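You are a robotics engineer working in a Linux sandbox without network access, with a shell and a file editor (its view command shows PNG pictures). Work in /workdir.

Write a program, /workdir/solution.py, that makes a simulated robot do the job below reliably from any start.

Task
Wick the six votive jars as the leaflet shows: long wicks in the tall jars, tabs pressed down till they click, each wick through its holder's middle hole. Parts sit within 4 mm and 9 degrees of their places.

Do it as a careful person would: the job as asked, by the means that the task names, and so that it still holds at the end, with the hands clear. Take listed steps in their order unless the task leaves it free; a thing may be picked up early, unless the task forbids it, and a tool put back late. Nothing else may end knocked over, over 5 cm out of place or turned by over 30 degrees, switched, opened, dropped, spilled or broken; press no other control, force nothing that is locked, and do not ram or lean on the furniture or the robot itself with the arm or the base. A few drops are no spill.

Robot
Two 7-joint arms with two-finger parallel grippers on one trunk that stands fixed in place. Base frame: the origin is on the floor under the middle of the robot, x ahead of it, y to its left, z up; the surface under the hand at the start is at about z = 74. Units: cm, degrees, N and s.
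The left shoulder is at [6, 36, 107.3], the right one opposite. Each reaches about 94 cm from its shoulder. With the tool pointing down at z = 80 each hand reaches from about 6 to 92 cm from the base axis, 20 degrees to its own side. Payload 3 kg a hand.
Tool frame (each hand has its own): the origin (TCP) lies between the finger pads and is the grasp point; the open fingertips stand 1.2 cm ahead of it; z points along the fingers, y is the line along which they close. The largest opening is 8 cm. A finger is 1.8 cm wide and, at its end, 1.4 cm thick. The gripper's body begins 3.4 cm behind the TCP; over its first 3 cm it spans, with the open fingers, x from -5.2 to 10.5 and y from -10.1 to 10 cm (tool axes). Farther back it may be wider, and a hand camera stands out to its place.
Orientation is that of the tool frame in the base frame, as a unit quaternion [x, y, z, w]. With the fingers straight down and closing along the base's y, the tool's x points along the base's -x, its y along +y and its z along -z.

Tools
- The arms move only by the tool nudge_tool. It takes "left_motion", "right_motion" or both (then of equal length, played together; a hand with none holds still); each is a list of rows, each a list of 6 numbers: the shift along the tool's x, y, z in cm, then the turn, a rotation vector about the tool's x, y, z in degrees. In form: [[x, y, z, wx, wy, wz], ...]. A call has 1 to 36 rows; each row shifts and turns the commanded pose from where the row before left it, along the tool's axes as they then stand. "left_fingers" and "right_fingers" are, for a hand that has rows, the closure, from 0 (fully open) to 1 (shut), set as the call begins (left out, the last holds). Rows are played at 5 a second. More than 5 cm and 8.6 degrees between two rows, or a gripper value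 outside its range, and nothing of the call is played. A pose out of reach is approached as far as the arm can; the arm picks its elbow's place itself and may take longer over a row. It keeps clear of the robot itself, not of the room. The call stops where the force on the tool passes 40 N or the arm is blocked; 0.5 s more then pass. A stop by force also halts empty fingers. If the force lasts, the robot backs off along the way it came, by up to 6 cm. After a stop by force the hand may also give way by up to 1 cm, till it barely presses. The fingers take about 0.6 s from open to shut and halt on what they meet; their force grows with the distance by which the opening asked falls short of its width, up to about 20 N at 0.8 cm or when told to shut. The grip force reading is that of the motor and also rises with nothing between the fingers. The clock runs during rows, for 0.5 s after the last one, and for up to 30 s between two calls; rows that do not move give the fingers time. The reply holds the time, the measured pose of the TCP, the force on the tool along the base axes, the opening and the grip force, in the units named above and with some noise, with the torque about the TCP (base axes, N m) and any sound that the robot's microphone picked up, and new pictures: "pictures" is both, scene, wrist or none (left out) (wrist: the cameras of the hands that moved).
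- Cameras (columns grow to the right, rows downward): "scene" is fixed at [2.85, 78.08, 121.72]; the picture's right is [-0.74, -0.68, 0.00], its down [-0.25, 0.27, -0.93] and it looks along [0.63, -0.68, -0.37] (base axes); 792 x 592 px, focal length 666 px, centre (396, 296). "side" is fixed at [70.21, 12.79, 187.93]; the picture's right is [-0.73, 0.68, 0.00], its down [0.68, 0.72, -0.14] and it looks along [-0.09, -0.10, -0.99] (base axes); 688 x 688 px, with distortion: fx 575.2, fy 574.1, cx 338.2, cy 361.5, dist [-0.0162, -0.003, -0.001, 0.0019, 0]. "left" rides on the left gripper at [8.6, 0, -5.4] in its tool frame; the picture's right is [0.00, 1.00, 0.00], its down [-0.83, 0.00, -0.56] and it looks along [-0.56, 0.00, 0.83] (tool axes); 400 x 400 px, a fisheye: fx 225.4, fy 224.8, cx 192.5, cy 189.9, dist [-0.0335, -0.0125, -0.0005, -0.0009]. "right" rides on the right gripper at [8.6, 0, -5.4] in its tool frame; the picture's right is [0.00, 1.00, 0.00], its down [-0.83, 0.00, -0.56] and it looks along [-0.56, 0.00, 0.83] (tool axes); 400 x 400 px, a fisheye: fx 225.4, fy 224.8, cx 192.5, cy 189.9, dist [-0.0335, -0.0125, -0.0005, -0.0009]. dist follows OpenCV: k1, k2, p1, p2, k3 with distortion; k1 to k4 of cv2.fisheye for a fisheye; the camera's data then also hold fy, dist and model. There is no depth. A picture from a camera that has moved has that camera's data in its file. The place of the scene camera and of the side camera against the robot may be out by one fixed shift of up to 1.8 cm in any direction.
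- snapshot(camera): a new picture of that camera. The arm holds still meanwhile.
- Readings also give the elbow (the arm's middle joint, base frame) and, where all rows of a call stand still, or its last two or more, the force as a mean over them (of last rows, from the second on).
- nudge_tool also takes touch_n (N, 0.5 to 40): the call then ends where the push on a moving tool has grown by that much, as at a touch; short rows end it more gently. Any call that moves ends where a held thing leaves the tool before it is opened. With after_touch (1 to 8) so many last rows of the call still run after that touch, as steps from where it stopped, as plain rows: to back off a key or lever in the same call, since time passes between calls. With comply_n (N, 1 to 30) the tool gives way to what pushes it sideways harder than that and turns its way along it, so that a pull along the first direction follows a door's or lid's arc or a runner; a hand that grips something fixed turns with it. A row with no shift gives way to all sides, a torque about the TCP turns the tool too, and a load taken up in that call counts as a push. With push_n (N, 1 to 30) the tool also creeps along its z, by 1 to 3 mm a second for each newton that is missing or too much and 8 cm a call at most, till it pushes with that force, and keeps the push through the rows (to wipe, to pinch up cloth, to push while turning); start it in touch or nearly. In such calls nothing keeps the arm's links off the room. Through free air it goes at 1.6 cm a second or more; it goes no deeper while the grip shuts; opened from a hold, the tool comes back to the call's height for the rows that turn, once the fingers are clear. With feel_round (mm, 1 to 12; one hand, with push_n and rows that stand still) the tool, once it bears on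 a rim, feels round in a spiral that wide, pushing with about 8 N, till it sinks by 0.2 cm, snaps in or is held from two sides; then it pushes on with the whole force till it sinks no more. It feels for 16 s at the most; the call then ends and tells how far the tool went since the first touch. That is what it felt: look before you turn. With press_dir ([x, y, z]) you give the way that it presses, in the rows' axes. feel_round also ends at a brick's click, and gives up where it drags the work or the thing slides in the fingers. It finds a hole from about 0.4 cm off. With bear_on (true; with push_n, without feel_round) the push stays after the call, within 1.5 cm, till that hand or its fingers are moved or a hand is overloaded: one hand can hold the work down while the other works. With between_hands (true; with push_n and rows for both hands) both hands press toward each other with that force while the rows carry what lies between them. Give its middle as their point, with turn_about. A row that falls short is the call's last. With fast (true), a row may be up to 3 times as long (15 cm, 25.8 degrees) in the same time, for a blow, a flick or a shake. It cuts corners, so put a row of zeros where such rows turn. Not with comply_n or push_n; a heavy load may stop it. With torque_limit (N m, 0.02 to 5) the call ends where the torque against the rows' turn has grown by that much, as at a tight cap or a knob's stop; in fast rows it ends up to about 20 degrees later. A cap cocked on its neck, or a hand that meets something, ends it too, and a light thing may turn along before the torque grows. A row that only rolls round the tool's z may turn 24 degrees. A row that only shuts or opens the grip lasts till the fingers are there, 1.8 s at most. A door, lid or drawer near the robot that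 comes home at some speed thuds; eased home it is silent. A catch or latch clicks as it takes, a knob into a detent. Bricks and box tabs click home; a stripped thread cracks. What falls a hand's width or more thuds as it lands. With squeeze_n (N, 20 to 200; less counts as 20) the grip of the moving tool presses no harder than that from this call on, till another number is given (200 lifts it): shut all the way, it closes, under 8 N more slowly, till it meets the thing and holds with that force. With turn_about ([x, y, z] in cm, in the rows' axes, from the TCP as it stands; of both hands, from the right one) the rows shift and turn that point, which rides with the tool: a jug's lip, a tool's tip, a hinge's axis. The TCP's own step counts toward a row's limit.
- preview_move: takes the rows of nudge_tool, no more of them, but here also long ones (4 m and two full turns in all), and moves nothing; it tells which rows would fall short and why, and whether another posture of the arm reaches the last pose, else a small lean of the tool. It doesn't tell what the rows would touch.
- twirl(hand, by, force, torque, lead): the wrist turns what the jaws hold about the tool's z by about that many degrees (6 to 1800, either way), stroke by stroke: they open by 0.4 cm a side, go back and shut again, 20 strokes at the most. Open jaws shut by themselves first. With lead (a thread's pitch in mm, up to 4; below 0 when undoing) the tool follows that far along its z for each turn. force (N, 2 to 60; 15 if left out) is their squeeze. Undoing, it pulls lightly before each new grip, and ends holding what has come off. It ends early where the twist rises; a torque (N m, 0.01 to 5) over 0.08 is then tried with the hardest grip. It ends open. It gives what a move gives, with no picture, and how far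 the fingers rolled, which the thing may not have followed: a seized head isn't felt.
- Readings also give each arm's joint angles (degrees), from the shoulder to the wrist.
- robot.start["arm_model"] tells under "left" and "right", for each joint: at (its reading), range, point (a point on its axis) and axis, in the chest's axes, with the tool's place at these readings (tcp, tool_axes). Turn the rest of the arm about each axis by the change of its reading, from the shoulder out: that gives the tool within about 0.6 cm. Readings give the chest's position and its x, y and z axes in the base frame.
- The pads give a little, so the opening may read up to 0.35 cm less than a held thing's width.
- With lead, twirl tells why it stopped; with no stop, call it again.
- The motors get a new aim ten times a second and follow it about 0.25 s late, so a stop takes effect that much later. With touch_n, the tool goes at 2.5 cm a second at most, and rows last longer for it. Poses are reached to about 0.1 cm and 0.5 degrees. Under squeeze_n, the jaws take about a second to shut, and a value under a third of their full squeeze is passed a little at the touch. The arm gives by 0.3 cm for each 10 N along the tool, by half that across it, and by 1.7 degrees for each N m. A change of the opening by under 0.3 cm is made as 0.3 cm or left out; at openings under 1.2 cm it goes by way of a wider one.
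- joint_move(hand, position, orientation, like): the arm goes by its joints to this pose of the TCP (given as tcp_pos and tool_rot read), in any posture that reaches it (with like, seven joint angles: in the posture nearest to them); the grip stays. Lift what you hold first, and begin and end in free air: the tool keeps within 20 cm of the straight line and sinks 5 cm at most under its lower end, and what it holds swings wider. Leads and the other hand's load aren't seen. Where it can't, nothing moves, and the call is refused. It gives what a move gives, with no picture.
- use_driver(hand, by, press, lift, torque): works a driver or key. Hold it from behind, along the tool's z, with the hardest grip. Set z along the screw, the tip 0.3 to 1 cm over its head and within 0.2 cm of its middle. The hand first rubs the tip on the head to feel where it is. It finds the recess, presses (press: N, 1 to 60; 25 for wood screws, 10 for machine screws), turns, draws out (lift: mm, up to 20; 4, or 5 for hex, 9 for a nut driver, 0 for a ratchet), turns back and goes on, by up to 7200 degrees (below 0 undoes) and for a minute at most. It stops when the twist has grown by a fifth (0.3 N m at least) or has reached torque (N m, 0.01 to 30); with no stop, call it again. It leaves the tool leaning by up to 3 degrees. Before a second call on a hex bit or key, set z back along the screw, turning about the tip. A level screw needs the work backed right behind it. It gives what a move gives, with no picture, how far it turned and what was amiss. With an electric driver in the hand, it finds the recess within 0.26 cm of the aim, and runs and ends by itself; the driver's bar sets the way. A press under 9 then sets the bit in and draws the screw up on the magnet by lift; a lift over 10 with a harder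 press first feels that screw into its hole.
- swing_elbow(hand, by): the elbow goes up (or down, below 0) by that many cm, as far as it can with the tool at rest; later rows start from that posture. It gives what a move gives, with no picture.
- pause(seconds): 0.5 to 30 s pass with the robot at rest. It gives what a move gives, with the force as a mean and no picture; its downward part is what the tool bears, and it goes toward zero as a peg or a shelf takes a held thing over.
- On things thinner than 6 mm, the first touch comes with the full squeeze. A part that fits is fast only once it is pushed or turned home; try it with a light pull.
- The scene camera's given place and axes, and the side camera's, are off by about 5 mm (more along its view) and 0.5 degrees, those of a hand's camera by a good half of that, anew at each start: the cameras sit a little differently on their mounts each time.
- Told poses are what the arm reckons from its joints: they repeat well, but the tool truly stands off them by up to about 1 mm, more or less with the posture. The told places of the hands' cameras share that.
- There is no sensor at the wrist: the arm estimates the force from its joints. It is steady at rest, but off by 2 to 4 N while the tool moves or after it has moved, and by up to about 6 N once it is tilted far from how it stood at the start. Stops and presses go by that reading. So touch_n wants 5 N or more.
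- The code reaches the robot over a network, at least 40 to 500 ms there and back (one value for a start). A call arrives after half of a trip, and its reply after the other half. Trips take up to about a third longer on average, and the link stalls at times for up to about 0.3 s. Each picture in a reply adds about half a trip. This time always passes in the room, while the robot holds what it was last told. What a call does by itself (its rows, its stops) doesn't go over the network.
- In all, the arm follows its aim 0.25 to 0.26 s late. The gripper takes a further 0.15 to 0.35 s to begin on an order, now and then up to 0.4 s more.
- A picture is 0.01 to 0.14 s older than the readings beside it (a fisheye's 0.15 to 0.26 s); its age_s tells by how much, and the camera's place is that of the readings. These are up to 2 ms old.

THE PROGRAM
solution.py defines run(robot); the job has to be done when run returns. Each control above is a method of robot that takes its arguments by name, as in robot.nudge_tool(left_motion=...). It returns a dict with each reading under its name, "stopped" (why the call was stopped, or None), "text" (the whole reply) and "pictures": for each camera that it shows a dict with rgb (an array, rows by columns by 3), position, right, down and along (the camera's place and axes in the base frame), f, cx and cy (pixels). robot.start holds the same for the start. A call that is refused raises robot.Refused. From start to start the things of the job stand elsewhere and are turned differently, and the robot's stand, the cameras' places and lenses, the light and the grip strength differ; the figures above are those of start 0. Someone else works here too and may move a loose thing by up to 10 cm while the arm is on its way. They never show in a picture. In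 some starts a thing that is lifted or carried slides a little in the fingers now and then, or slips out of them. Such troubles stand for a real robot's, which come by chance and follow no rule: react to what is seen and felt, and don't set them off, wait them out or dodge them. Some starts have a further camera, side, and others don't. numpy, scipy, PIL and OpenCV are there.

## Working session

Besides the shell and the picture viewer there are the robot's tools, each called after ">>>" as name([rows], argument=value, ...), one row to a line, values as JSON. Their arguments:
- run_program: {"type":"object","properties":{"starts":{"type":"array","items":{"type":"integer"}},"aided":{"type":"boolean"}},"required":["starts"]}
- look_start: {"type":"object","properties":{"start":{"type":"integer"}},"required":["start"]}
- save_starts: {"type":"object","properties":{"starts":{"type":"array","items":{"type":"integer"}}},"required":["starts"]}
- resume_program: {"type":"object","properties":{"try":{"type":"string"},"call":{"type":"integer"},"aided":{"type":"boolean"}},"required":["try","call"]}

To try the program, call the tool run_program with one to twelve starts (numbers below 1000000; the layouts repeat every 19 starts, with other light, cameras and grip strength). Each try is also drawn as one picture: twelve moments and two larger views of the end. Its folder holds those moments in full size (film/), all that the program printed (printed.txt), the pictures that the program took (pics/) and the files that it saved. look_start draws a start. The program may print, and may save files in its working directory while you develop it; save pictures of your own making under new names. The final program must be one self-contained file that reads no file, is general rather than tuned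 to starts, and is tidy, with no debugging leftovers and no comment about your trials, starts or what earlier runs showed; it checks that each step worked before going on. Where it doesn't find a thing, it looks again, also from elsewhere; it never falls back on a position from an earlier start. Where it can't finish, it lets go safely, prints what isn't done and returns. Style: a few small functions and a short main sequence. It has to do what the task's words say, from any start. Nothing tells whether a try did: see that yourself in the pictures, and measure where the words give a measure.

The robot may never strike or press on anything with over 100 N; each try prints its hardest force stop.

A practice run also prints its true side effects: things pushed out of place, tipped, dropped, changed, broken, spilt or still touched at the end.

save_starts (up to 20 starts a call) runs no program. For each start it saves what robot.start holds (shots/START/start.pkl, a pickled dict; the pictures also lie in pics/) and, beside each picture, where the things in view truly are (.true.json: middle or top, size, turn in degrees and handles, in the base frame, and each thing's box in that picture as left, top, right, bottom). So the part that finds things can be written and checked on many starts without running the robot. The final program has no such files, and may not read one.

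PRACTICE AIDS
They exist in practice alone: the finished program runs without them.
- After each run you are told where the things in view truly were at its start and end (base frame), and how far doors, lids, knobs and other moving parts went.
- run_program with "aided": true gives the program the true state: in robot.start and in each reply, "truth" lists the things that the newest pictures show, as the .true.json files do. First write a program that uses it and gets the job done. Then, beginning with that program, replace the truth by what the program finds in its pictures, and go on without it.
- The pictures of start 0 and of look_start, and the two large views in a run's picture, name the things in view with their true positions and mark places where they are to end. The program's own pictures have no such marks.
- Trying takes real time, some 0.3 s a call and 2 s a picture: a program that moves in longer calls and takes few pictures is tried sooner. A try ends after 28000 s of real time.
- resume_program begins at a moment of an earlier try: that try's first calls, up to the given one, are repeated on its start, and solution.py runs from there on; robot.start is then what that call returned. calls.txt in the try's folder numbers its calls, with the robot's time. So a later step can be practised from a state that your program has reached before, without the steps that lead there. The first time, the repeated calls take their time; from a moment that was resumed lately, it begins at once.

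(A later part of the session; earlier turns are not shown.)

```bash
cd /workdir/dev && cat p2.py
```

```text
def confirm(views, thing, shift=0.25, leniency=0.0):
    """The thing where the views show it, near where it was; None if they don't."""
    turn = 0 if is_round(thing) and thing.lean < 5 else 1.5
    seen = fit(views, thing, (shift, shift, 0), (0, 0, turn))
    clear = seen.score + leniency > CLEARLY[family(thing.kind)]
    return seen if clear and apart(seen.pos, thing.pos) < 1.5 else None


def find_wicks(views, strip):
    """The wicks in the strip; a long one shows an end where a short one has none."""
    wicks = []
    for hole in strip.point(STRIP_HOLES):
        for kind in ("long wick", "short wick"):
            end = Thing("end of wick", at_height(hole, STRIP_FLOOR + LENGTH[kind]), np.eye(3))
            seen = fit(views, end, (0.1, 0.1, 0), blurs=(2, 1, 1))
            if seen.score > 0.45 and apart(seen.pos, hole) < 0.6:
                wicks.append(replace(seen, kind=kind))
                break
    return wicks


# ---------------------------------------------------------------- what is known to be where

SOLIDS = {  # half length, half width, radius, half width of the hollow, bottom and top of each piece
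    "table": [(300, 300, 0, -1, -50, 0)], "leaflet": [(15.4, 21.4, 0, -1, -14, 0.3)],
    "board": [(15, 10, 0, -1, -2.2, 0)], "strip": [(12.5, 2.2, 0, -1, -2, 0)],
    "rack": [(13.2, 4.8, 0, 3.3, -2, 0), (13.2, 4.8, 0, -1, -2, RACK_FLOOR - RAIL_TOP)],
    "holder": [(4.45, 1.2, 0, -1, -HOLDER_RISE, 0)],
    **{kind: [(0, 0, JAR_RADIUS, 2.6, -LENGTH[kind], 0), (0, 0, JAR_RADIUS, -1, -LENGTH[kind], JAR_FLOOR - LENGTH[kind])]
       for kind in ("tall jar", "short jar")},
    **{kind: [(0, 0, 0.14, -1, -LENGTH[kind], 0), (0, 0, 0.75, -1, -LENGTH[kind], 0.1 - LENGTH[kind])]
       for kind in ("long wick", "short wick")}}
RESTING_LEANS = {"jar": (0, 90), "wick": (0, 94), "holder": (0, 180)}
PROPPED_LEANS = {"jar": (), "wick": (25, 72, 109), "holder": (20,)}


def is_round(thing):
    return family(thing.kind) in ("jar", "wick")


def distance(thing, points):
    """How far points are from a thing; zero within it."""
    x, y, z = np.moveaxis((points - thing.pos) @ thing.axes, -1, 0)
    gaps = []
    for half_x, half_y, outer, inner, bottom, top in SOLIDS[thing.kind]:
        out = np.hypot(np.maximum(abs(x) - half_x, 0), np.maximum(abs(y) - half_y, 0))
        gaps.append(np.hypot(np.maximum(np.maximum(out - outer, inner - (out if outer else abs(y))), 0),
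                             np.maximum(np.maximum(z - top, bottom - z), 0)))
    return np.min(gaps, axis=0)


@lru_cache
def hull(kind):
    """Points on the outside of a part, in its own frame."""
    if kind == "holder":
        return np.vstack([HOLDER_RIM[0], HOLDER_RIM[0, ::2] - 0.1 * UP])
    return np.vstack([ring(outer, 12 if outer > 0.2 else 3)[0] + z * UP
                      for _, _, outer, _, bottom, top in SOLIDS[kind] for z in span(bottom, top, 1.4)])


def centre(kind):
    return -UP * LENGTH.get(kind, HOLDER_RISE) / 2


def middle(thing):
    return thing.point(centre(thing.kind))


def resting(kind, place, axes, floor):
    """A part with its middle over a place and its lowest point on a floor."""
    part = Thing(kind, np.zeros(3), axes)
    return part.shifted(at_height(place - middle(part), floor - part.point(hull(kind))[:, 2].min()))


def long_axis(part):
    return part.axes[:, 2 if is_round(part) else 0]


def alike(part, other):
    """Whether two parts lie in about the same place, with their long axes along the same line."""
    return (np.linalg.norm((middle(part) - middle(other)) * [1, 1, 0.4]) < (0.9 if family(part.kind) == "wick" else 1.5)
            and abs(long_axis(part) @ long_axis(other)) > 0.96)


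@dataclass(eq=False)
class Station:
    """A pocket of the board, with the kinds of parts that it takes and those that it has."""
    pocket: np.ndarray
    kinds: dict
    parts: dict = field(default_factory=dict)

    def goal(self, step, board):
        kind = self.kinds[step]
        if step == "jar":
            return Thing(kind, at_height(board.point(self.pocket), POCKET_FLOOR + LENGTH[kind]), np.eye(3))
        jar = self.parts["jar"]
        if step == "wick":
            return Thing(kind, jar.point([0, 0, JAR_FLOOR - LENGTH[jar.kind] + LENGTH[kind]]), np.eye(3))
        return Thing(kind, at_height(self.parts["wick"].pos, jar.pos[2] + 0.1), turned(board.yaw + 90))


def stations_of(board):
    """The tall jars take the row that is farther from the robot's left shoulder."""
    far = np.sign(board.axes[:, 1] @ [1, -0.5, 0])
    rows = {far: ("tall jar", "long wick", "holder"), -far: ("short jar", "short wick", "holder")}
    return [Station(pocket, dict(zip(map(family, kinds), kinds)))
            for side, kinds in rows.items() for pocket in POCKETS[POCKETS[:, 1] * side > 0]]


class Scene:
    """Where everything was last seen."""

    def __init__(self):
        self.fixed = {"table": Thing("table", TABLE * UP, np.eye(3))}
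        self.loose, self.missing, self.stations = [], [], []
        self.top, self.setbacks = None, 0

    def things(self):
        return [*self.fixed.values(), *self.loose, *(p for station in self.stations for p in station.parts.values())]

    def distance(self, points, *skip):
        return np.min([distance(thing, points) for thing in self.things() if thing not in skip], axis=0)

    def floors(self, points):
        """The height of the flat surface under each point."""
        over = [distance(self.fixed[kind], points * [1, 1, 0] + (TABLE + 0.1) * UP) == 0 for kind in SLAB]
        return np.select(over, (BOARD_TOP, STRIP_TOP, RACK_FLOOR), TABLE)

    def perches(self, place, radius):
        """Points on the table, and on or in the things there, on which a part may have come to rest."""
        places = FIELD[self.top & (apart(FIELD, place) < radius)]
        found = [places + np.outer(self.floors(places), UP), FIELD[covered(self.fixed["rack"], 0.6)] + RAIL_TOP * UP,
                 self.fixed["board"].point(POCKETS + (POCKET_FLOOR - BOARD_TOP) * UP),
                 self.fixed["strip"].point(STRIP_HOLES + (STRIP_FLOOR - STRIP_TOP) * UP)]
        for thing in self.things():
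            if family(thing.kind) in ("holder", "jar") and thing.lean < 5:
                above = places + thing.pos[2] * UP
                found.append(above[(distance(thing, above) < 0.6) | (apart(above, thing.pos) < JAR_RADIUS)])
            if family(thing.kind) == "jar":
                inside = places + (thing.pos[2] - LENGTH[thing.kind] + JAR_FLOOR) * UP
                found += [inside[apart(inside, thing.pos) < 2], thing.point([[0, 0, 0.1 - HOLDER_RISE]])]
        found = np.vstack(found)
        return found[apart(found, place) < radius]

    def settled(self, part):
        """The part resting squarely on what is under it, if it nearly does."""
        hinge = unit(np.cross(UP, part.axes[:, 2]) + 1e-9 * EX)
        floors = self.floors(middle(part)), POCKET_FLOOR if is_round(part) else RAIL_TOP
        for lean, floor in product(RESTING_LEANS[family(part.kind)], floors):
            rest = resting(part.kind, middle(part), part.swung(UP, hinge * (lean - part.lean)).axes, floor)
            if abs(lean - part.lean) < 7 and abs(middle(rest) - middle(part))[2] < 0.4:
                return replace(rest, score=part.score)
        return part

    def cuts(self, part, *skip):
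        """Whether a part would cut into the board, the strip, the rack or a jar."""
        may_sink = 0.9 if is_round(part) and part.lean < 30 else 0.25
        core = middle(part) + 0.8 * (part.point(hull(part.kind)) - middle(part)) + may_sink * UP
        thin = [thing for thing in self.things() if family(thing.kind) not in (*SLAB, "jar")]
        return np.mean(self.distance(core, *thin, *skip) == 0) > 0.1

    def bears(self, part):
        """Whether something bears a part up on both sides of its middle."""
        points = part.point(hull(part.kind))
        touching = points[self.distance(points, self.fixed["leaflet"]) < 0.7] - middle(part)
        offsets = touching @ level(heading(long_axis(part)))
        return (offsets < 0.5).any() and (offsets > -0.5).any() and not (part.kind == "holder" and 55 < part.lean < 125)

    def is_free(self, part):
        """Whether a part could lie there, and isn't one of those known."""
        known = any(alike(part, other) for other in self.things() if family(other.kind) == family(part.kind))
        return not known and self.bears(part) and not self.cuts(part)

    def free_spots(self, part):
        """Roomy places on the table for a part, those near it and near the board first."""
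        inland = cv2.distanceTransform(self.top.astype(np.uint8), cv2.DIST_L2, 3)[::4, ::4].ravel() * CELL
        places = FIELD[::4, ::4].reshape(-1, 3) + (TABLE + 1) * UP
        room = np.minimum(self.distance(places, self.fixed["table"], part), inland - 1.5)
        way = apart(places, self.fixed["board"].pos) + apart(places, part.pos)
        return places[peaks(places, np.where(room > 4.5, np.minimum(room, 10) - 0.15 * way, -99), 6, -98)[:30]]

    def swap(self, old, new):
        self.loose = [new if part is old else part for part in self.loose]

    def lose(self, part):
        self.loose.remove(part)
        self.missing.append(part)

    def move_board(self, board):
        """Notes where the board is now; what stands in it has gone along."""
        old, self.fixed["board"] = self.fixed["board"], board
        turn = board.axes @ old.axes.T
        for station in self.stations:
            station.parts = {step: replace(part, pos=board.pos + turn @ (part.pos - old.pos), axes=turn @ part.axes)
                             for step, part in station.parts.items()}


# ---------------------------------------------------------------- the arms

STILL = [0.0] * 6
REACH, CARRY_MARGIN, EASY, MOST_SETBACKS = 69.8, 2.0, 8.0, 30


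def balls(radius, xs, ys, zs):
    points = lattice(xs, ys, zs)
    return np.c_[points, np.full(len(points), radius)]


BODY = np.vstack([balls(1, (-1.3, 0, 1.3), span(-9.2, 9.2, 1.3), [-4.4]),
                  balls(2, (-1.3, 1.3), span(-8.4, 8.4, 2.2), [-7.5]),
                  balls(1.2, [-4.1], span(-3.3, 3.3, 1.4), (-6.2, -8)),
                  balls(1.2, (8.2, 9.5), (-0.4, 0.4), (-6.2, -7.4)), balls(1, (4, 5.5, 7), [0], [-8]),
                  balls(5, [0], [0], (-12, -15)), balls(6, [0], [0], (-19, -24))])
PAD = lattice(span(-0.9, 0.9, 0.05), [0], span(-0.9, 1.2, 0.05))


def finger_balls(gap):
    tips = balls(0.25, (-0.65, 0, 0.65), gap / 2 + np.array([0.25, 1.15]), (0.95, 0.3, -0.4))
    knuckles = balls(0.8, (-0.3, 0.3), gap / 2 + np.array([1.9]), (-1.9, -2.9))
    return np.vstack([tips, knuckles, tips * [1, -1, 1, 1], knuckles * [1, -1, 1, 1]])


def spread_out(poses, local):
    """Where points of the tool frame are at each pose."""
    return poses[:, None, :3] + local @ np.swapaxes(tool_axes(poses[:, 3], poses[:, 4]), 1, 2)


def raised(pose, height):
    return pose + [0, 0, height, 0, 0]


def moved(pose, shift):
    return pose + np.r_[shift, 0, 0]


class Arm:
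    """One arm with its commanded pose, its camera and the part that it holds."""

    def __init__(self, robot, name, scene):
        self.robot, self.name, self.scene = robot, name, scene
        self.side = 1 if name == "left" else -1
        self.shoulder = np.array([6, 36 * self.side, 107.3])
        self.mount, self.load, self.other, self.parked = np.zeros(6), None, None, True
        self.aim, self.heard, self.grip, self.as_taken, self.misses = np.zeros(5), "", None, None, []
        self.note(robot.start)
        self.sync()

    def note(self, reply):
        self.reply = reply
        self.pos = np.array(reply[f"{self.name}_tcp_pos"], float)
        self.axes = Rotation.from_quat(reply[f"{self.name}_tool_rot"]).as_matrix()
        self.gap = reply[f"{self.name}_gripper_width"]
        self.heard += str(reply.get("heard", ""))

    def sync(self):
        """Takes the measured pose for the commanded one, as the robot does after a stop."""
        yaw = self.aim[3] + wrap(heading(self.axes[:, 1]) - 90 - self.aim[3])
        self.aim = np.r_[self.pos, yaw, np.degrees(np.arctan2(-self.axes[2, 0], -self.axes[2, 2]))]
        self.aim_axes = self.axes

    def into_tool(self, part):
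        return replace(part, pos=(part.pos - self.pos) @ self.axes, axes=self.axes.T @ part.axes)

    def held(self):
        return replace(self.load, pos=self.pos + self.axes @ self.load.pos, axes=self.axes @ self.load.axes)

    def rows(self, poses, step, turn):
        """Rows that lead from the commanded pose through the given ones."""
        rows, last, pos, axes = [], self.aim, self.aim[:3], self.aim_axes
        for pose in poses:
            roll = Rotation.from_matrix(axes @ tool_axes(*last[3:]).T).as_rotvec()
            angle = np.linalg.norm((pose - last)[3:]) + np.degrees(np.linalg.norm(roll))
            count = int(max(np.linalg.norm((pose - last)[:3]) / step, angle / turn)) + 1
            for share in np.arange(1, count + 1) / count:
                goal = last + share * (pose - last)
                goal_axes = Rotation.from_rotvec(roll * (1 - share)).as_matrix() @ tool_axes(*goal[3:])
                twist = Rotation.from_matrix(axes.T @ goal_axes).as_rotvec(degrees=True)
                rows.append(np.r_[(goal[:3] - pos) @ axes, twist].tolist())
                pos, axes = goal[:3], goal_axes
            last = pose
        return rows

    def play(self, rows, gap=None, **options):
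        """Plays rows until one is stopped or falls short; tells whether all went through."""
        if gap is not None:
            options[f"{self.name}_fingers"] = float(np.clip(1 - gap / 8, 0, 1))
        for first in range(0, len(rows), 36):
            self.note(self.robot.nudge_tool(**{f"{self.name}_motion": rows[first:first + 36]}, **options))
            through = not self.reply["stopped"] and "out of reach" not in self.reply["text"]
            if not through or "push_n" in options:
                self.sync()
            if self.load and (self.gap < 0.4 * self.grip.width or "left the tool" in (self.reply["stopped"] or "")):
                self.scene.missing.append(self.held())
                self.load = None
                raise Setback("a part slipped out of the fingers")
            if not through:
                return False
        return True

    def move(self, *poses, step=3.0, **options):
        rows = self.rows(poses, step, 7.5)
        self.aim, self.aim_axes = poses[-1], tool_axes(*poses[-1][3:])
        return self.play(rows, **options)

    def miss(self, pose, why):
        """Gives up a pose, and shuns those like it from now on."""
        self.misses.append(pose)
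        raise Miss(why)

    def settle(self, pose):
        """Goes to a pose in free air, and makes up for what the arm falls short of it."""
        if not self.move(pose):
            self.miss(pose, "the arm didn't get there")
        if np.linalg.norm(pose[:3] - self.pos) > 0.07 or np.abs(self.axes - self.aim_axes).max() > 0.007:
            self.sync()
            self.move(pose)

    def lower(self, height, touch, beyond=0.0, step=0.5):
        """Goes straight down to a touch that is due at a height; an early one has to be felt twice.

        Tells how far above that height the tool ends.
        """
        for _ in range(4):
            before = self.pos[2]
            self.move(raised(self.aim, height - beyond - before), step=step, touch_n=touch)
            if self.pos[2] < height + 0.25 or self.pos[2] > before - 0.15:
                break
        return self.pos[2] - height

    def push_down(self, force, **options):
        self.play([STILL] * 6, push_n=force, press_dir=(-UP @ self.axes).tolist(), **options)

    def set_gap(self, gap):
        self.play([STILL] * 4, gap)

    def wrist(self, poses):
        """Where the wrist's last bend is, which lies off the tool's axis toward the shoulder."""
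        along = tool_axes(poses[:, 3], poses[:, 4])[:, :, 2]
        back = poses[:, :3] - 20.7 * along - self.shoulder
        return self.shoulder + back - 8.8 * unit(back - along * (back * along).sum(1, keepdims=True))

    def stretch(self, poses):
        return np.linalg.norm(self.wrist(poses) - self.shoulder, axis=1)

    def twist(self, poses):
        """The yaw, counted from the middle of what the wrist allows."""
        return poses[..., 3] - heading((poses[..., :3] - self.shoulder).T) + 45 * self.side

    def unwound(self, poses):
        poses = np.array(poses, float)
        poses[..., 3] += wrap(self.twist(poses)) - self.twist(poses)
        return poses

    def strain(self, poses):
        """How awkward each pose is; infinite if out of reach."""
        stretch, twist = self.stretch(poses), self.twist(poses)
        misses = sum((abs(poses - miss) < [3, 3, 6, 25, 9]).all(1) for miss in self.misses)
        cost = abs(twist - 45 * self.side) / 90 + np.maximum(stretch - 68, 0) + np.maximum(27 - stretch, 0) / 2
        return np.where((stretch < REACH) & (abs(twist) < 155) & (misses < 2), cost + 2 * misses, np.inf)

    def room(self, poses, shape, skip=None):
        """The least distance, at each pose, between things and a set of balls that ride with the tool."""
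        return (self.scene.distance(spread_out(poses, shape[:, :3]), skip) - shape[:, 3]).min(1)

    def forearm_room(self, poses):
        wrist = self.wrist(poses)[:, None]
        return self.scene.distance(wrist + unit(self.shoulder - wrist) * np.c_[[0, 8, 16]]).min(1) - 6.5

    def check_reach(self, *poses):
        """Asks the robot whether it can go through these poses."""
        def short(count):
            rows = self.rows(poses[:count], 40, 60)
            return "fall short" in self.robot.preview_move(**{f"{self.name}_motion": rows})["text"]

        self.other.park()
        if short(len(poses)):
            self.miss(poses[0] if short(1) else poses[-1], "a pose is out of reach")

    def route(self, goal, gap):
        """Poses that lead to a goal, or to just over it, passing low over whatever lies between."""
        share = np.linspace(0, 1, int(max(apart(self.aim, goal) / 1.5, abs(goal - self.aim)[3:].max() / 4)) + 2)
        ways = [self.aim + np.c_[share, share, share, turn, turn] * (goal - self.aim)
                for turn in (share, np.minimum(2 * share, 1), np.maximum(2 * share - 1, 0))]
        way = min(ways, key=lambda poses: max(self.stretch(poses).max(), REACH))
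        shape = [BODY, finger_balls(self.gap), finger_balls(gap)]
        if self.load:
            points = self.load.point(hull(self.load.kind))
            shape.append(np.c_[points, np.zeros(len(points))])
        lowest, way[:, 2] = way[:, 2].copy(), 115
        for _ in range(14):
            room = np.minimum(self.room(way, np.vstack(shape)), self.forearm_room(way))
            way[:, 2] = np.maximum(way[:, 2] - np.maximum(room - CARRY_MARGIN, 0), lowest)
        way[:, 2] = maximum_filter1d(way[:, 2], 5)
        return way

    def travel(self, goal, gap=None):
        """Rises clear, and only then sets the fingers and goes on; the other arm makes way first."""
        self.other.park()
        self.parked = False
        goal = self.unwound(goal)
        way = self.route(goal, self.gap if gap is None else gap)
        rise = way[0, 2] - self.aim[2]
        if not (rise < 0.3 or self.move(way[0], step=2)) or not self.move(*way[::-2][::-1], gap=gap):
            self.miss(goal, "the arm was stopped on its way")

    def park(self):
        if not self.parked:
            self.travel([38, 62 * self.side, 106, 0, 0])
            self.parked = True

    def untangle(self):
        """Turns the shoulder back if it has swung over backward, where it has little freedom left."""
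        if np.abs(self.reply[f"{self.name}_joint angles"][0:3:2]).max() > 100:
            self.park()
            self.note(self.robot.joint_move(hand=self.name, position=self.pos.tolist(), orientation=[0, 1, 0, 0],
                                            like=[0, 0, 0, 120, 0, 45, 0]))
            self.sync()

    def look_from(self, pose, gap=None):
        self.travel(pose, gap)
        self.play([STILL] * 2, pictures="wrist")
        return View(self.reply["pictures"][self.name], self.mount, self.gap)

    def viewpoint(self, target, yaw, tilt, reach):
        """(cost, pose) for the pose nearest to the wished one that has the target in the middle of the picture."""
        changes = lattice(range(-60, 61, 20), (-24, -12, 0, 12, 24), (0, 4, 8, 14))
        yaws, tilts, reaches = ([yaw, tilt, reach] + changes).T
        sight = CAMERA_PLACE + reaches[:, None] * CAMERA_AXES[2]
        poses = self.unwound(np.c_[target - np.einsum("nij,nj->ni", tool_axes(yaws, tilts), sight), yaws, tilts])
        room = self.room(poses, np.vstack([BODY, finger_balls(self.gap)]))
        cost = abs(changes) @ [0.03, 0.07, 0.15] + 0.3 * self.strain(poses) + 3 * np.maximum(CARRY_MARGIN - room, 0)
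        return cost.min(), poses[cost.argmin()]

    def looks_from(self, poses):
        """Views from those of the poses that are reached."""
        for pose in poses:
            with suppress(Miss):
                yield self.look_from(pose)

    def look_at(self, target, turns, tilt, reach):
        """Views of a target from several sides, as many as are in reach."""
        options = (self.viewpoint(target, heading(target - self.shoulder) + turn, tilt, reach) for turn in turns)
        return list(self.looks_from(pose for cost, pose in options if cost < np.inf))


# ---------------------------------------------------------------- choosing grips

@dataclass(frozen=True)
class Handling:
    spots: list     # where a part may be gripped, how wide it is there and the yaw of the grip; the first is for fitting
    skews: tuple    # how far the fingers may turn a stray part as they close
    bites: tuple    # how far the fingertips may reach below the spot
    plays: tuple    # how much wider the fingers may be while they go over it
    release: float  # how much they open to let go


HANDLING = {
    "jar": Handling([((0, 0, -depth), 5.75, 0) for depth in (0.8, 2.5, 4.5)], (), (1.2, 0.6), (2.25, 1.0), 1.2),
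    "wick": Handling([((0, 0, -depth), 0.16, 0) for depth in (0.7, 2, 3.5, 5)], (30, -30, 55, -55),
                     (0.7, 0.45, 0.3, 0.2), (2.25, 1.2), 1.8),
    "holder": Handling([((0, 0, -0.1), 1.35, 0), ((2, 0, -0.1), 1.75, 0), ((-2, 0, -0.1), 1.75, 0),
                        ((3.8, 0, -0.6), 2.3, 0), ((-3.8, 0, -0.6), 2.3, 0), ((0, 0, 0.1), 6.1, 90)], (25, -25),
                       (0.3, 0.15, 0.06), (1.25, 0.5), 0.45)}
TILTS = (-70, -60, -52, -45, -38, -30, -20, -10, 0, 10, 20, 30, 38, 45)


@dataclass(frozen=True, eq=False)
class Grip:
    arm: Arm
    part: Thing
    spot: tuple
    width: float
    gap: float
    skew: float
    pose: np.ndarray
    cost: float

    @property
    def load(self):
        """The part in the tool's frame, once the fingers have closed."""
        axes, part = tool_axes(*self.pose[3:]), self.part.swung(self.spot, self.skew * UP)
        return replace(part, pos=(part.pos - self.pose[:3]) @ axes, axes=axes.T @ part.axes)


def closing_yaws(part):
    """The yaws at which the fingers close squarely on a part."""
    if is_round(part) and not 5 < part.lean < 175:
        return np.arange(0, 360, 15.0)
    return heading(long_axis(part)) + np.array([0, 180.0])


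def pitch(axes, yaw):
    """How far a part is pitched about the line on which the fingers close at this yaw."""
    return np.degrees(np.arctan2(-axes[:, 2] @ level(yaw), axes[2, 2]))


@lru_cache
def pad_point(tilt, bite):
    """The middle of the pads at a given height over their lowest corner."""
    height = PAD @ tool_axes(0, tilt)[2]
    return PAD[abs(height - height.min() - bite) < 0.03].mean(0)


def pose_for(load, goal, yaw):
    """The tool pose, at about this yaw, that brings a held part to a goal."""
    tilt = wrap(pitch(goal.axes, yaw) - pitch(tool_axes(0, 0) @ load.axes, 0))
    if not is_round(load):
        yaw += wrap(goal.yaw - heading(tool_axes(yaw, tilt) @ load.axes[:, 0]), 180)
    foot = [0, 0, -LENGTH.get(load.kind, 0)]
    return np.r_[goal.point(foot) - tool_axes(yaw, tilt) @ load.point(foot), yaw, tilt]


def handling_cost(arm, poses, gap, part):
    """How awkward or tight each pose is for gripping or releasing a part; infinite where it can't be done."""
    cost = arm.strain(poses) + abs(poses[:, 4]) / 16
    cost[abs(poses[:, 4]) > 80] = np.inf
    valid = np.isfinite(cost)
    poses = poses[valid]
    own = (distance(part, spread_out(poses, BODY[:, :3])) - BODY[:, 3]).min(1)
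    body = np.min([arm.room(poses, BODY, part), arm.forearm_room(poses), own + 0.8 * (own > 0.1)], axis=0)
    fingers = arm.room(poses, finger_balls(gap), part)
    tight = 4 * np.maximum(1.5 - body, 0) ** 2 + 12 * np.maximum(0.5 - fingers, 0) ** 2
    cost[valid] += np.where((body > 0.3) & (fingers > 0.02), tight, np.inf)
    return cost


def grips(arms, part, firm=False, skew=0):
    """The ways in which a part can be taken where it lies; firm ones are those for fitting it."""
    found, handling = [], HANDLING[family(part.kind)]
    for arm, (rank, (spot, width, turn)) in product(arms, enumerate(handling.spots[:1 if firm else None])):
        if skew and (turn or arm.scene.cuts(part.swung(spot, skew * UP), part)):
            continue
        for bite, play in product(handling.bites[:1 if firm else None], handling.plays):
            gap = width / np.cos(np.radians(skew)) + 1.8 * np.tan(np.radians(abs(skew))) + play
            poses = arm.unwound([[*part.point(spot) - tool_axes(yaw, tilt) @ pad_point(tilt, bite), yaw, tilt]
                                 for yaw in closing_yaws(part) + turn + skew for tilt in ((0,) if turn else TILTS)])
            costs = handling_cost(arm, poses, gap, part) + 0.5 * rank + 5 * (1 - bite / handling.bites[0])
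            found += [Grip(arm, part, spot, width, gap, skew, pose, cost + abs(skew) / 15 + 0.3 * arm.parked)
                      for pose, cost in zip(poses, costs) if np.isfinite(cost)]
            if np.isfinite(costs).any():
                break
    return found


def transfers(choices, goal):
    """(cost, grip, pose) for the ways to bring a part to a goal with one of the grips, the best first."""
    def sort(grip):
        return grip.arm.name, grip.spot, round(pitch(grip.load.axes, 0) / 3)

    found = []
    for _, group in groupby(sorted(choices, key=sort), sort):
        group = sorted(group, key=lambda grip: grip.cost)[:3]
        arm, gap = group[0].arm, group[0].width + HANDLING[family(goal.kind)].release
        poses = arm.unwound([pose_for(group[0].load, goal, yaw) for yaw in closing_yaws(goal)])
        found += [(grip.cost + cost + abs(pose[3] - grip.pose[3]) / 300, grip, pose)
                  for pose, cost in zip(poses, handling_cost(arm, poses, gap, goal)) for grip in group if cost < np.inf]
    return sorted(found, key=lambda option: option[0])
```

```bash
cd /workdir/dev && cat p3.py
```

```text
# ---------------------------------------------------------------- looking round

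SURVEY = [[(68, 15, 0), (76, 35, -90), (68, 62, -90), (68, 52, 0), (52, 62, 0), (48, 30, 0), (68, -20, 0), (52, -20, 0)],
          [(50, -8, -60), (70, -10, 90), (72, 25, 70), (70, 58, 60), (45, 60, -60), (45, 20, 60)]]


def find_jars(views, scene):
    """The upright jars on the table that most views agree on, at most three of a kind."""
    def support(jar):
        return jar.score + sum(other.score for other in jars if np.linalg.norm(other.pos - jar.pos) < 1.3)

    places = FIELD[scene.top]
    places = places[scene.distance(places + (TABLE + 1) * UP, scene.fixed["table"], *scene.loose) > 2]
    jars = []
    for view, kind in product(views, ("tall jar", "short jar")):
        pos = places[apart(places, view.eye) < 38] + (TABLE + LENGTH[kind]) * UP
        found = scores([view], kind, pos, np.broadcast_to(np.eye(3), (len(pos), 3, 3)), 2)
        jars += [fit([view], Thing(kind, pos[index], np.eye(3)), (0.3, 0.3, 0))
                 for index in peaks(pos, found, 5, 0.12)[:4]]
    kept = []
    for jar in sorted((jar for jar in jars if jar.score > 0.3), key=support, reverse=True):
        if sum(other.kind == jar.kind for other in kept) < 3 and all(apart(jar.pos, other.pos) > 5 for other in kept):
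            kept.append(jar)
    return kept


def find_board(views):
    wood = materials(views, BOARD_TOP)["wood"]
    return find_slab(views, "board", wood, ~wood)


def map_table(scene, views):
    """Finds the board, the strip, the rack, the leaflet and the jars; tells whether all are there."""
    seen, board = materials(views, BOARD_TOP), find_board(views)
    strip = board and find_slab(views, "strip", seen["wood"] & ~covered(board, 1), seen["table"])
    rack = find_slab(views, "rack", 0.5 * seen["grey"] + seen["dark"], seen["table"])
    if not (board and strip and rack):
        return False
    scene.fixed.update(board=board, strip=strip, rack=rack, leaflet=find_leaflet(views))
    scene.top = materials(views, TABLE)["top"]
    scene.loose = find_jars(views, scene)
    return len(scene.loose) == 6


def survey(arms, scene):
    """Looks the table over from high up."""
    views = []
    for places in SURVEY:
        for x, y, yaw in places:
            views += arms[0 if y > 0 else 1].looks_from([np.array([x, y, 104, yaw, -20])])
        if map_table(scene, views):
            break
    if "board" not in scene.fixed:
        raise Unfinished("the board, the wick strip and the holder rack weren't all found")
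    strip, rack = scene.fixed["strip"], scene.fixed["rack"]
    scene.loose += [holder_in_slot(rack, slot) for slot in RACK_SLOTS]
    scene.loose += [Thing("long wick", at_height(hole, STRIP_FLOOR + LENGTH["long wick"]), np.eye(3))
                    for hole in strip.point(STRIP_HOLES)]


def calibrate_camera(arm, rack):
    """Looks at the holders from all round, near and far; gives the views."""
    slot = min(rack.point(RACK_SLOTS[1:5]), key=lambda slot: apart(slot, arm.shoulder))
    views = []
    for turns in ((-90, 0, 90), (45, -45), (70, 20, -20, -70)):
        views += arm.look_at(slot, turns, 0, 16) + arm.look_at(slot, turns[-1:], -25, 26)
        if views and calibrate(views, rack):
            return views
    raise Unfinished(f"the {arm.name} hand's camera doesn't see the holders clearly")


def take_stock(arms, scene):
    """Sets the hand cameras right, and with them measures the rack, the wicks and the board closely."""
    left, right = arms
    scene.fixed["rack"] = rack = fit(calibrate_camera(right, scene.fixed["rack"]), scene.fixed["rack"], *CLOSELY)
    for turns, reach in (((-40, 40), 24), ((70, 0, -70), 21)):
        views = right.look_at(scene.fixed["strip"].pos + 4 * UP, turns, 0, reach)
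        scene.fixed["strip"] = strip = fit(views, scene.fixed["strip"], *CLOSELY)
        wicks = find_wicks(views, strip)
        if sorted(wick.kind for wick in wicks) == 3 * ["long wick"] + 3 * ["short wick"]:
            break
    scene.loose = ([part for part in scene.loose if family(part.kind) == "jar"] + wicks
                   + [holder_in_slot(rack, slot) for slot in RACK_SLOTS])
    calibrate_camera(left, rack)
    measure_board(left)
    scene.stations = stations_of(scene.fixed["board"])


def measure_board(arm):
    """Measures the board anew, also if it has been shifted; gives the views."""
    old = arm.scene.fixed["board"]
    views = arm.look_at(old.pos, (-45, 45), -25, 25)
    board = confirm(views, old) or find_board(views + arm.look_at(old.pos, (0,), -30, 36))
    if board:
        arm.scene.move_board(replace(board, axes=turned(old.yaw + wrap(board.yaw - old.yaw, 180))))
    return views


# ---------------------------------------------------------------- searching for a lost part

def resting_ways(kind):
    """Sets of axes for the ways in which a part may lie flat or propped up."""
    for lean in RESTING_LEANS[family(kind)] + PROPPED_LEANS[family(kind)]:
        yield turned(np.arange(0, 360 if lean % 180 else 180 if kind == "holder" else 1, 12.0), lean)


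def sweep(views, scene, kind, perches):
    """The resting poses for a part that all the views, or any one of them, suggest most strongly."""
    guesses = []
    for attitudes in resting_ways(kind):
        pos = np.vstack([perches + resting(kind, np.zeros(3), axes, 0).pos for axes in attitudes])
        axes = np.repeat(attitudes, len(perches), axis=0)
        each = [scores([view], kind, pos, axes, 2) for view in views]
        for found in (np.mean(each, axis=0), *each):
            ranked = (Thing(kind, pos[index], axes[index]) for index in np.argsort(-found)[:400])
            fresh = (guess for guess in ranked if not any(alike(guess, other) for other in guesses))
            for guess in islice(filter(scene.is_free, fresh), 4):
                guesses.append(guess)
    return guesses


def locate(views, part):
    """A part's pose in all respects, from a guess at it."""
    pivot, spin = centre(part.kind), 0 if is_round(part) else 4
    flat = fit(views, part, (0.3, 0.3, 0), (0, 0, 4 if part.lean > 5 else spin), pivot=pivot)
    free = fit(views, part, (0.4, 0.4, 0.6), (6, 9, spin), part.axes, pivot, (2,) * 6 + (1,) * 3)
    best = max(flat, free, key=lambda guess: guess.score)
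    return fit(views, best, (0.15, 0.15, 0.3), (2, 3, spin / 2), best.axes, pivot, (1,) * 6)


def unexplained(views, scene):
    """The views without the holders and wicks that are known, which are easily taken for another."""
    pieces = [part.point(piece) for part in scene.things() if part.kind == "holder" for piece in HOLDER_PIECES]
    pieces += [part.point(lattice((-0.3, 0.3), (-0.3, 0.3), (0, -LENGTH[part.kind])))
               for part in scene.things() if family(part.kind) == "wick"]
    return [view.without(pieces) for view in views]


def look_alikes(part):
    """The part, and the same tipped or turned over."""
    pivot = centre(part.kind) * is_round(part)
    return [part.swung(pivot, angle * part.axes[:, 1]) for angle in (0, 20, -20, 180, 160, 200)]


def likeliest(views, scene, guesses):
    parts = [*filter(scene.is_free, (scene.settled(locate(views, guess)) for guess in guesses))]
    return [parts[index] for index in peaks([*map(middle, parts)], np.array([part.score for part in parts]), 2, 0)]


def examine(arm, guess):
    """Looks closely at what may be a lost part; gives its pose, or None if it isn't one."""
    views = unexplained(arm.look_at(middle(guess), (90, 0, -90), -10, 20), arm.scene)
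    parts = likeliest(views, arm.scene, look_alikes(guess)) if views else []
    return parts[0] if parts and parts[0].score > SURELY[family(guess.kind)] else None


def nearest_arm(arms, target):
    return min(arms, key=lambda arm: arm.viewpoint(target, heading(target - arm.shoulder), -20, 28)[0] + arm.parked)


def search(arms, scene, kind, place):
    """Looks for a part round a place; tells whether it is found."""
    target = at_height(place, BOARD_TOP)
    arm = nearest_arm(arms, target)
    views = unexplained(arm.look_at(target, (0,), -30, 28) + arm.look_at(target, (-60, 60), 0, 28), scene)
    guesses = sweep(views, scene, kind, scene.perches(target, 17)) if views else []
    for guess in likeliest(views, scene, guesses)[:2]:
        part = guess.score > 0.7 * SURELY[family(kind)] and examine(arm, guess)
        if part:
            scene.loose.append(replace(part, stray=True))
            return True
    return False


def search_table(arms, scene, goal):
    places = sorted(FIELD[10::45, 10::45][scene.top[10::45, 10::45]], key=lambda place: apart(place, goal.pos))
    return any(search(arms, scene, goal.kind, place) for place in places)


# ---------------------------------------------------------------- handling

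def pick(grip):
    """Takes a part after a last look at it."""
    arm, scene = grip.arm, grip.arm.scene
    part = confirm([arm.look_from(raised(grip.pose, 5), grip.gap)], grip.part)
    if not part:
        scene.lose(grip.part)
        arm.miss(grip.pose, f"a {grip.part.kind} isn't where it was")
    scene.swap(grip.part, part)
    if apart(part.pos, grip.part.pos) > 1:
        raise Setback(f"a {part.kind} has moved")
    turn = heading(part.axes @ grip.part.axes[0])
    pose = arm.unwound(grip.pose + np.r_[part.point(grip.spot) - grip.part.point(grip.spot), turn, 0])
    arm.settle(raised(pose, 2.5))
    if arm.lower(pose[2], 7) < 0.4:
        arm.set_gap(0)
        if 0.6 * grip.width - 0.03 < arm.gap < grip.width + 0.35:
            scene.loose.remove(part)
            load = arm.into_tool(part.swung(grip.spot, grip.skew * UP))
            arm.load = arm.as_taken = load.shifted(-load.point(grip.spot)[1] * EY)
            arm.grip = replace(grip, width=arm.gap)
            return
        arm.set_gap(grip.gap)
    scene.lose(part)
    arm.miss(grip.pose, f"the fingers didn't get hold of a {part.kind}")


def check_load(arm, view):
    """Measures the held part in the fingers, where it may have slid."""
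    arm.load = arm.as_taken
    held = arm.held()
    if family(held.kind) == "wick":
        tab = Thing("tab", held.point([0, 0, -LENGTH[held.kind]]), held.axes)
        seen = fit([view], tab, (0.1, 0.4, 0), frame=view.axes.T)
        if seen.score > CLEARLY["tab"] and np.linalg.norm(seen.pos - tab.pos) > 0.2:
            arm.load = arm.into_tool(held.shifted(seen.pos - tab.pos))
        return
    same = fit([view], held, (0.03, 0.03, 0.03), blurs=(1, 1))
    slid = fit([view], held, (0.3, 0.05, 0.3 * is_round(held)), (0, 3, 0), turned(arm.aim[3]), arm.grip.spot)
    if slid.score > max(same.score + 0.12, CLEARLY[family(held.kind)]) and np.linalg.norm(slid.pos - held.pos) < 1:
        arm.load = arm.into_tool(slid)


def release(arm, part):
    """Lets go, rises clear and notes where the part is seen then."""
    scene, arm.load = arm.scene, None
    arm.set_gap(arm.grip.width + HANDLING[family(part.kind)].release)
    scene.loose.append(part)
    seen = confirm([arm.look_from(raised(arm.aim, 5))], part)
    if not seen:
        scene.lose(part)
        raise Setback(f"a {part.kind} isn't where it was let go")
    scene.swap(part, replace(seen, stray=True))


def set_down(arm, rest, yaw):
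    """Puts the held part on a free spot of the table."""
    check_load(arm, arm.look_from(raised(pose_for(arm.load, rest, yaw), 2)))
    pose = pose_for(arm.load, rest, arm.aim[3])
    arm.settle(raised(pose, 1))
    arm.lower(pose[2], 5, 0.5, 0.3)
    release(arm, rest)


def seat_jar(arm, station, yaw):
    """Lowers the held jar into its pocket, whose sloping edge guides it the last bit."""
    scene = arm.scene
    for _ in range(2):
        view = arm.look_from(raised(pose_for(arm.load, station.goal("jar", scene.fixed["board"]), yaw), 3))
        check_load(arm, view)
        board = confirm([view], scene.fixed["board"])
        if not board:
            raise Setback("the board isn't where it was")
        scene.move_board(board)
        pose = pose_for(arm.load, station.goal("jar", board), arm.aim[3])
        arm.settle(raised(pose, 1.9))
        if arm.lower(pose[2], 6, 0.6) < 1.1:
            return release(arm, station.goal("jar", board))
    raise Setback("a jar didn't go into its pocket")


def press_wick(arm, station, yaw):
    """Presses the held wick's tab into the middle of the jar's floor until it clicks."""
    board = arm.scene.fixed["board"]
    height = LENGTH[station.kinds["jar"]] + 1
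    view = arm.look_from(raised(pose_for(arm.load, station.goal("wick", board), yaw), height))
    check_load(arm, view)
    station.parts["jar"] = confirm([view], station.parts["jar"], 0.1) or station.parts["jar"]
    goal = station.goal("wick", board)
    pose, arm.heard = pose_for(arm.load, goal, arm.aim[3]), ""
    for offset in (0, 0.4, -0.4, 0.8, -0.8):
        arm.settle(moved(pose, offset * level(pose[3]) + 1.2 * UP))
        arm.lower(pose[2], 10, 1, 0.3)
        if "snap" not in arm.heard:
            arm.push_down(22)
        if "snap" in arm.heard:
            arm.load, station.parts["wick"] = None, goal
            arm.set_gap(HANDLING["wick"].release)
            return
        arm.move(raised(arm.aim, 1))
    raise Setback("a wick's tab didn't click")


def thread_holder(arm, station, yaw):
    """Sights the wick from two sides, and lowers the held holder over it onto the jar's rim."""
    board = arm.scene.fixed["board"]
    for offset in (0, 0.25, -0.25):
        above = raised(pose_for(arm.load, station.goal("holder", board), yaw), 5)
        sides = arm.unwound([moved(above, side * level(yaw + 90)) for side in (3.5, -3.5, 7, -7, 0)])
        sides = sides[arm.stretch(sides) < max(REACH, arm.stretch(sides)[-1] + 0.1)]
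        views = list(islice(arm.looks_from(sides), 2)) or [arm.look_from(above)]
        check_load(arm, views[-1])
        station.parts["wick"] = confirm(views, station.parts["wick"], 0.1, 0.12) or station.parts["wick"]
        goal = station.goal("holder", board)
        pose = moved(pose_for(arm.load, goal, arm.aim[3]), offset * level(yaw))
        arm.settle(raised(pose, 3.6))
        if arm.lower(pose[2], 5, 0.5, 0.4) < 0.6:
            return release(arm, goal)
    raise Setback("a holder didn't go over its wick")


FITTING = {"jar": seat_jar, "wick": press_wick, "holder": thread_holder}


# ---------------------------------------------------------------- choosing the next move

def rests(scene, part):
    """Poses on free spots that may bring a part nearer to standing upright within reach, the most useful first."""
    spots, yaws = scene.free_spots(part), (0, 45, 90, 135, 180, 225, 270, 315)
    if is_round(part):
        attitudes = [[np.eye(3)], turned(np.array(yaws), RESTING_LEANS[family(part.kind)][1])]
    else:
        attitudes = [turned(np.array(yaws), lean) for lean in (0, 70, 180)]
    for some in attitudes[:1 if part.lean < 45 else None]:
        yield from (resting(part.kind, spot, axes, TABLE) for spot in spots for axes in some)


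def leads_on(arms, part, rest, goal):
    """Whether a part that is put down at a rest can be brought further from there."""
    scene, upright = arms[0].scene, rest.lean < 5
    scene.swap(part, rest)
    options = transfers(grips(arms, rest, upright), goal if upright else resting(rest.kind, middle(rest), np.eye(3), TABLE))
    scene.swap(rest, part)
    return options and (options[0][0] < EASY or not upright)


def halfway_moves(arms, scene, part, goal):
    skews = HANDLING[family(part.kind)].skews * (part.stray and len(closing_yaws(part)) == 2)
    choices = [grip for skew in (0, *skews) for grip in grips(arms, part, skew=skew)]
    for rest in rests(scene, part) if choices else ():
        for _, grip, pose in transfers(choices, rest)[:1]:
            if rest.lean < part.lean - 6 or leads_on(arms, part, rest, goal):
                yield grip, pose, rest


def direct_moves(arms, parts, goal):
    """(cost, grip, pose) for fitting each part; strays go first, then those that have the shortest way."""
    ranked = sorted(parts, key=lambda part: (not part.stray, apart(part.pos, goal.pos)))
    for arm, (rank, part) in product(arms, enumerate(ranked)):
        for cost, grip, pose in transfers(grips([arm], part, True), goal)[:1]:
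            yield cost + 0.6 * rank - 3 * part.stray, grip, pose


def moves(arms, scene, goal):
    """(grip, tool pose, pose of the part) for the ways to get on: right a fallen part, fit one, or pass one on."""
    parts = sorted((part for part in scene.loose if part.kind == goal.kind), key=lambda part: not part.stray)
    standing = [part for part in parts if part.lean < 6]
    for part in parts:
        if part not in standing:
            yield from halfway_moves(arms, scene, part, goal)
    direct = sorted(direct_moves(arms, standing, goal), key=lambda option: option[0])
    yield from ((grip, pose, goal) for cost, grip, pose in direct if cost < EASY)
    for part in standing:
        yield from halfway_moves(arms, scene, part, goal)
    yield from ((grip, pose, goal) for _, grip, pose in direct)


def next_move(arms, scene, goal):
    """The best move that the robot says it can make; None if there is none."""
    for _ in range(20):
        with suppress(Miss):
            move = next(moves(arms, scene, goal), None)
            if move:
                grip, pose, _ = move
                grip.arm.check_reach(grip.pose, pose)
            return move
    return None


def put_aside(arm):
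    """Sets down a part that couldn't be fitted."""
    grip = replace(arm.grip, part=arm.held(), pose=arm.aim)
    for leeway, rest in product((0, 1.5), list(rests(arm.scene, grip.part))):
        for _, _, pose in transfers([grip], rest.shifted(leeway * UP)):
            return set_down(arm, rest, pose[3])
    raise Unfinished(f"there is no room to put down a {grip.part.kind}")


# ---------------------------------------------------------------- the job

def in_place(part, goal):
    turn = 0 if is_round(part) else abs(wrap(part.yaw - goal.yaw, 180))
    return part.kind == goal.kind and np.linalg.norm(part.pos - goal.pos) < 0.6 and max(part.lean, turn) < 6


def note_progress(scene, station, step):
    """Counts a loose jar or holder that is seen in its place as fitted; a wick counts only by its click."""
    goal = station.goal(step, scene.fixed["board"])
    for part in scene.loose:
        if step != "wick" and in_place(part, goal):
            scene.loose.remove(part)
            station.parts[step] = part
            break
    return step in station.parts


def recover(arms, scene):
    """After a setback: frees the hands, and finds again what is lost."""
    for arm in arms:
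        if arm.load:
            put_aside(arm)
            measure_board(arms[0])
    while scene.missing:
        lost = scene.missing.pop()
        search(arms, scene, lost.kind, middle(lost))
    for arm in arms:
        arm.untangle()


def advance(arms, scene, station, step):
    """Brings a part to a station, or nearer to it; tells whether there is more to be done for that."""
    recover(arms, scene)
    if note_progress(scene, station, step):
        return False
    goal = station.goal(step, scene.fixed["board"])
    if not any(part.kind == goal.kind for part in scene.loose):
        return search_table(arms, scene, goal)
    move = next_move(arms, scene, goal)
    if move:
        grip, pose, rest = move
        pick(grip)
        if rest is goal:
            FITTING[step](grip.arm, station, pose[3])
        else:
            set_down(grip.arm, rest, pose[3])
    return bool(move)


def supply(arms, scene, station, step):
    """Fits one part, whatever setbacks there are on the way."""
    for _ in range(12):
        try:
            if not advance(arms, scene, station, step):
                return
        except (Setback, arms[0].robot.Refused) as setback:
            print(f"Trying again: {setback}.")
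            scene.setbacks += 1
            if scene.setbacks > MOST_SETBACKS:
                raise Unfinished("too much has gone wrong") from None


def still_there(views, part):
    seen = confirm(views, part, 0.1)
    return seen and in_place(seen, part)


def inspect(arms, scene):
    """Looks the board over, and takes back each holder that isn't seen in its place."""
    views = measure_board(arms[0])
    for station in scene.stations:
        holder = station.parts.get("holder")
        if holder and not still_there(views, holder):
            closer = nearest_arm(arms, holder.pos).look_at(holder.pos, (-45, 45), -10, 20)
            if closer and not still_there(closer, holder):
                scene.missing.append(station.parts.pop("holder"))


def in_order(scene, step):
    """The stations, tall ones first but for the holders, and so that no part is carried over finished work."""
    source = np.mean([part.pos for part in scene.loose if family(part.kind) == step] or [np.zeros(3)], axis=0)
    return sorted(scene.stations, key=lambda station: (-LENGTH.get(station.kinds[step], 0),
                                                       -apart(scene.fixed["board"].point(station.pocket), source)))


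def assemble(arms, scene):
    """Goes through the leaflet's steps, and once more for whatever is left."""
    for _ in range(2):
        for done, step in enumerate(FITTING):
            for station in in_order(scene, step):
                if len(station.parts) == done:
                    supply(arms, scene, station, step)
        inspect(arms, scene)
        if all("holder" in station.parts for station in scene.stations):
            return


def withdraw(arms):
    """Sets down what is still held, and takes the hands away."""
    for arm in sorted(arms, key=lambda arm: arm.parked):
        with suppress(Setback, Unfinished, arm.robot.Refused):
            if arm.load:
                put_aside(arm)
        with suppress(Setback, arm.robot.Refused):
            arm.park()


def run(robot):
    scene = Scene()
    arms = left, right = Arm(robot, "left", scene), Arm(robot, "right", scene)
    left.other, right.other = right, left
    try:
        survey(arms, scene)
        take_stock(arms, scene)
        assemble(arms, scene)
    except (Setback, Unfinished, robot.Refused) as trouble:
        print("Stopped:", trouble)
    withdraw(arms)
    left_over = [kind for station in scene.stations for step, kind in station.kinds.items() if step not in station.parts]
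    print("All six jars are wicked." if scene.stations and not left_over else f"Not fitted: {left_over or 'any part'}")
```

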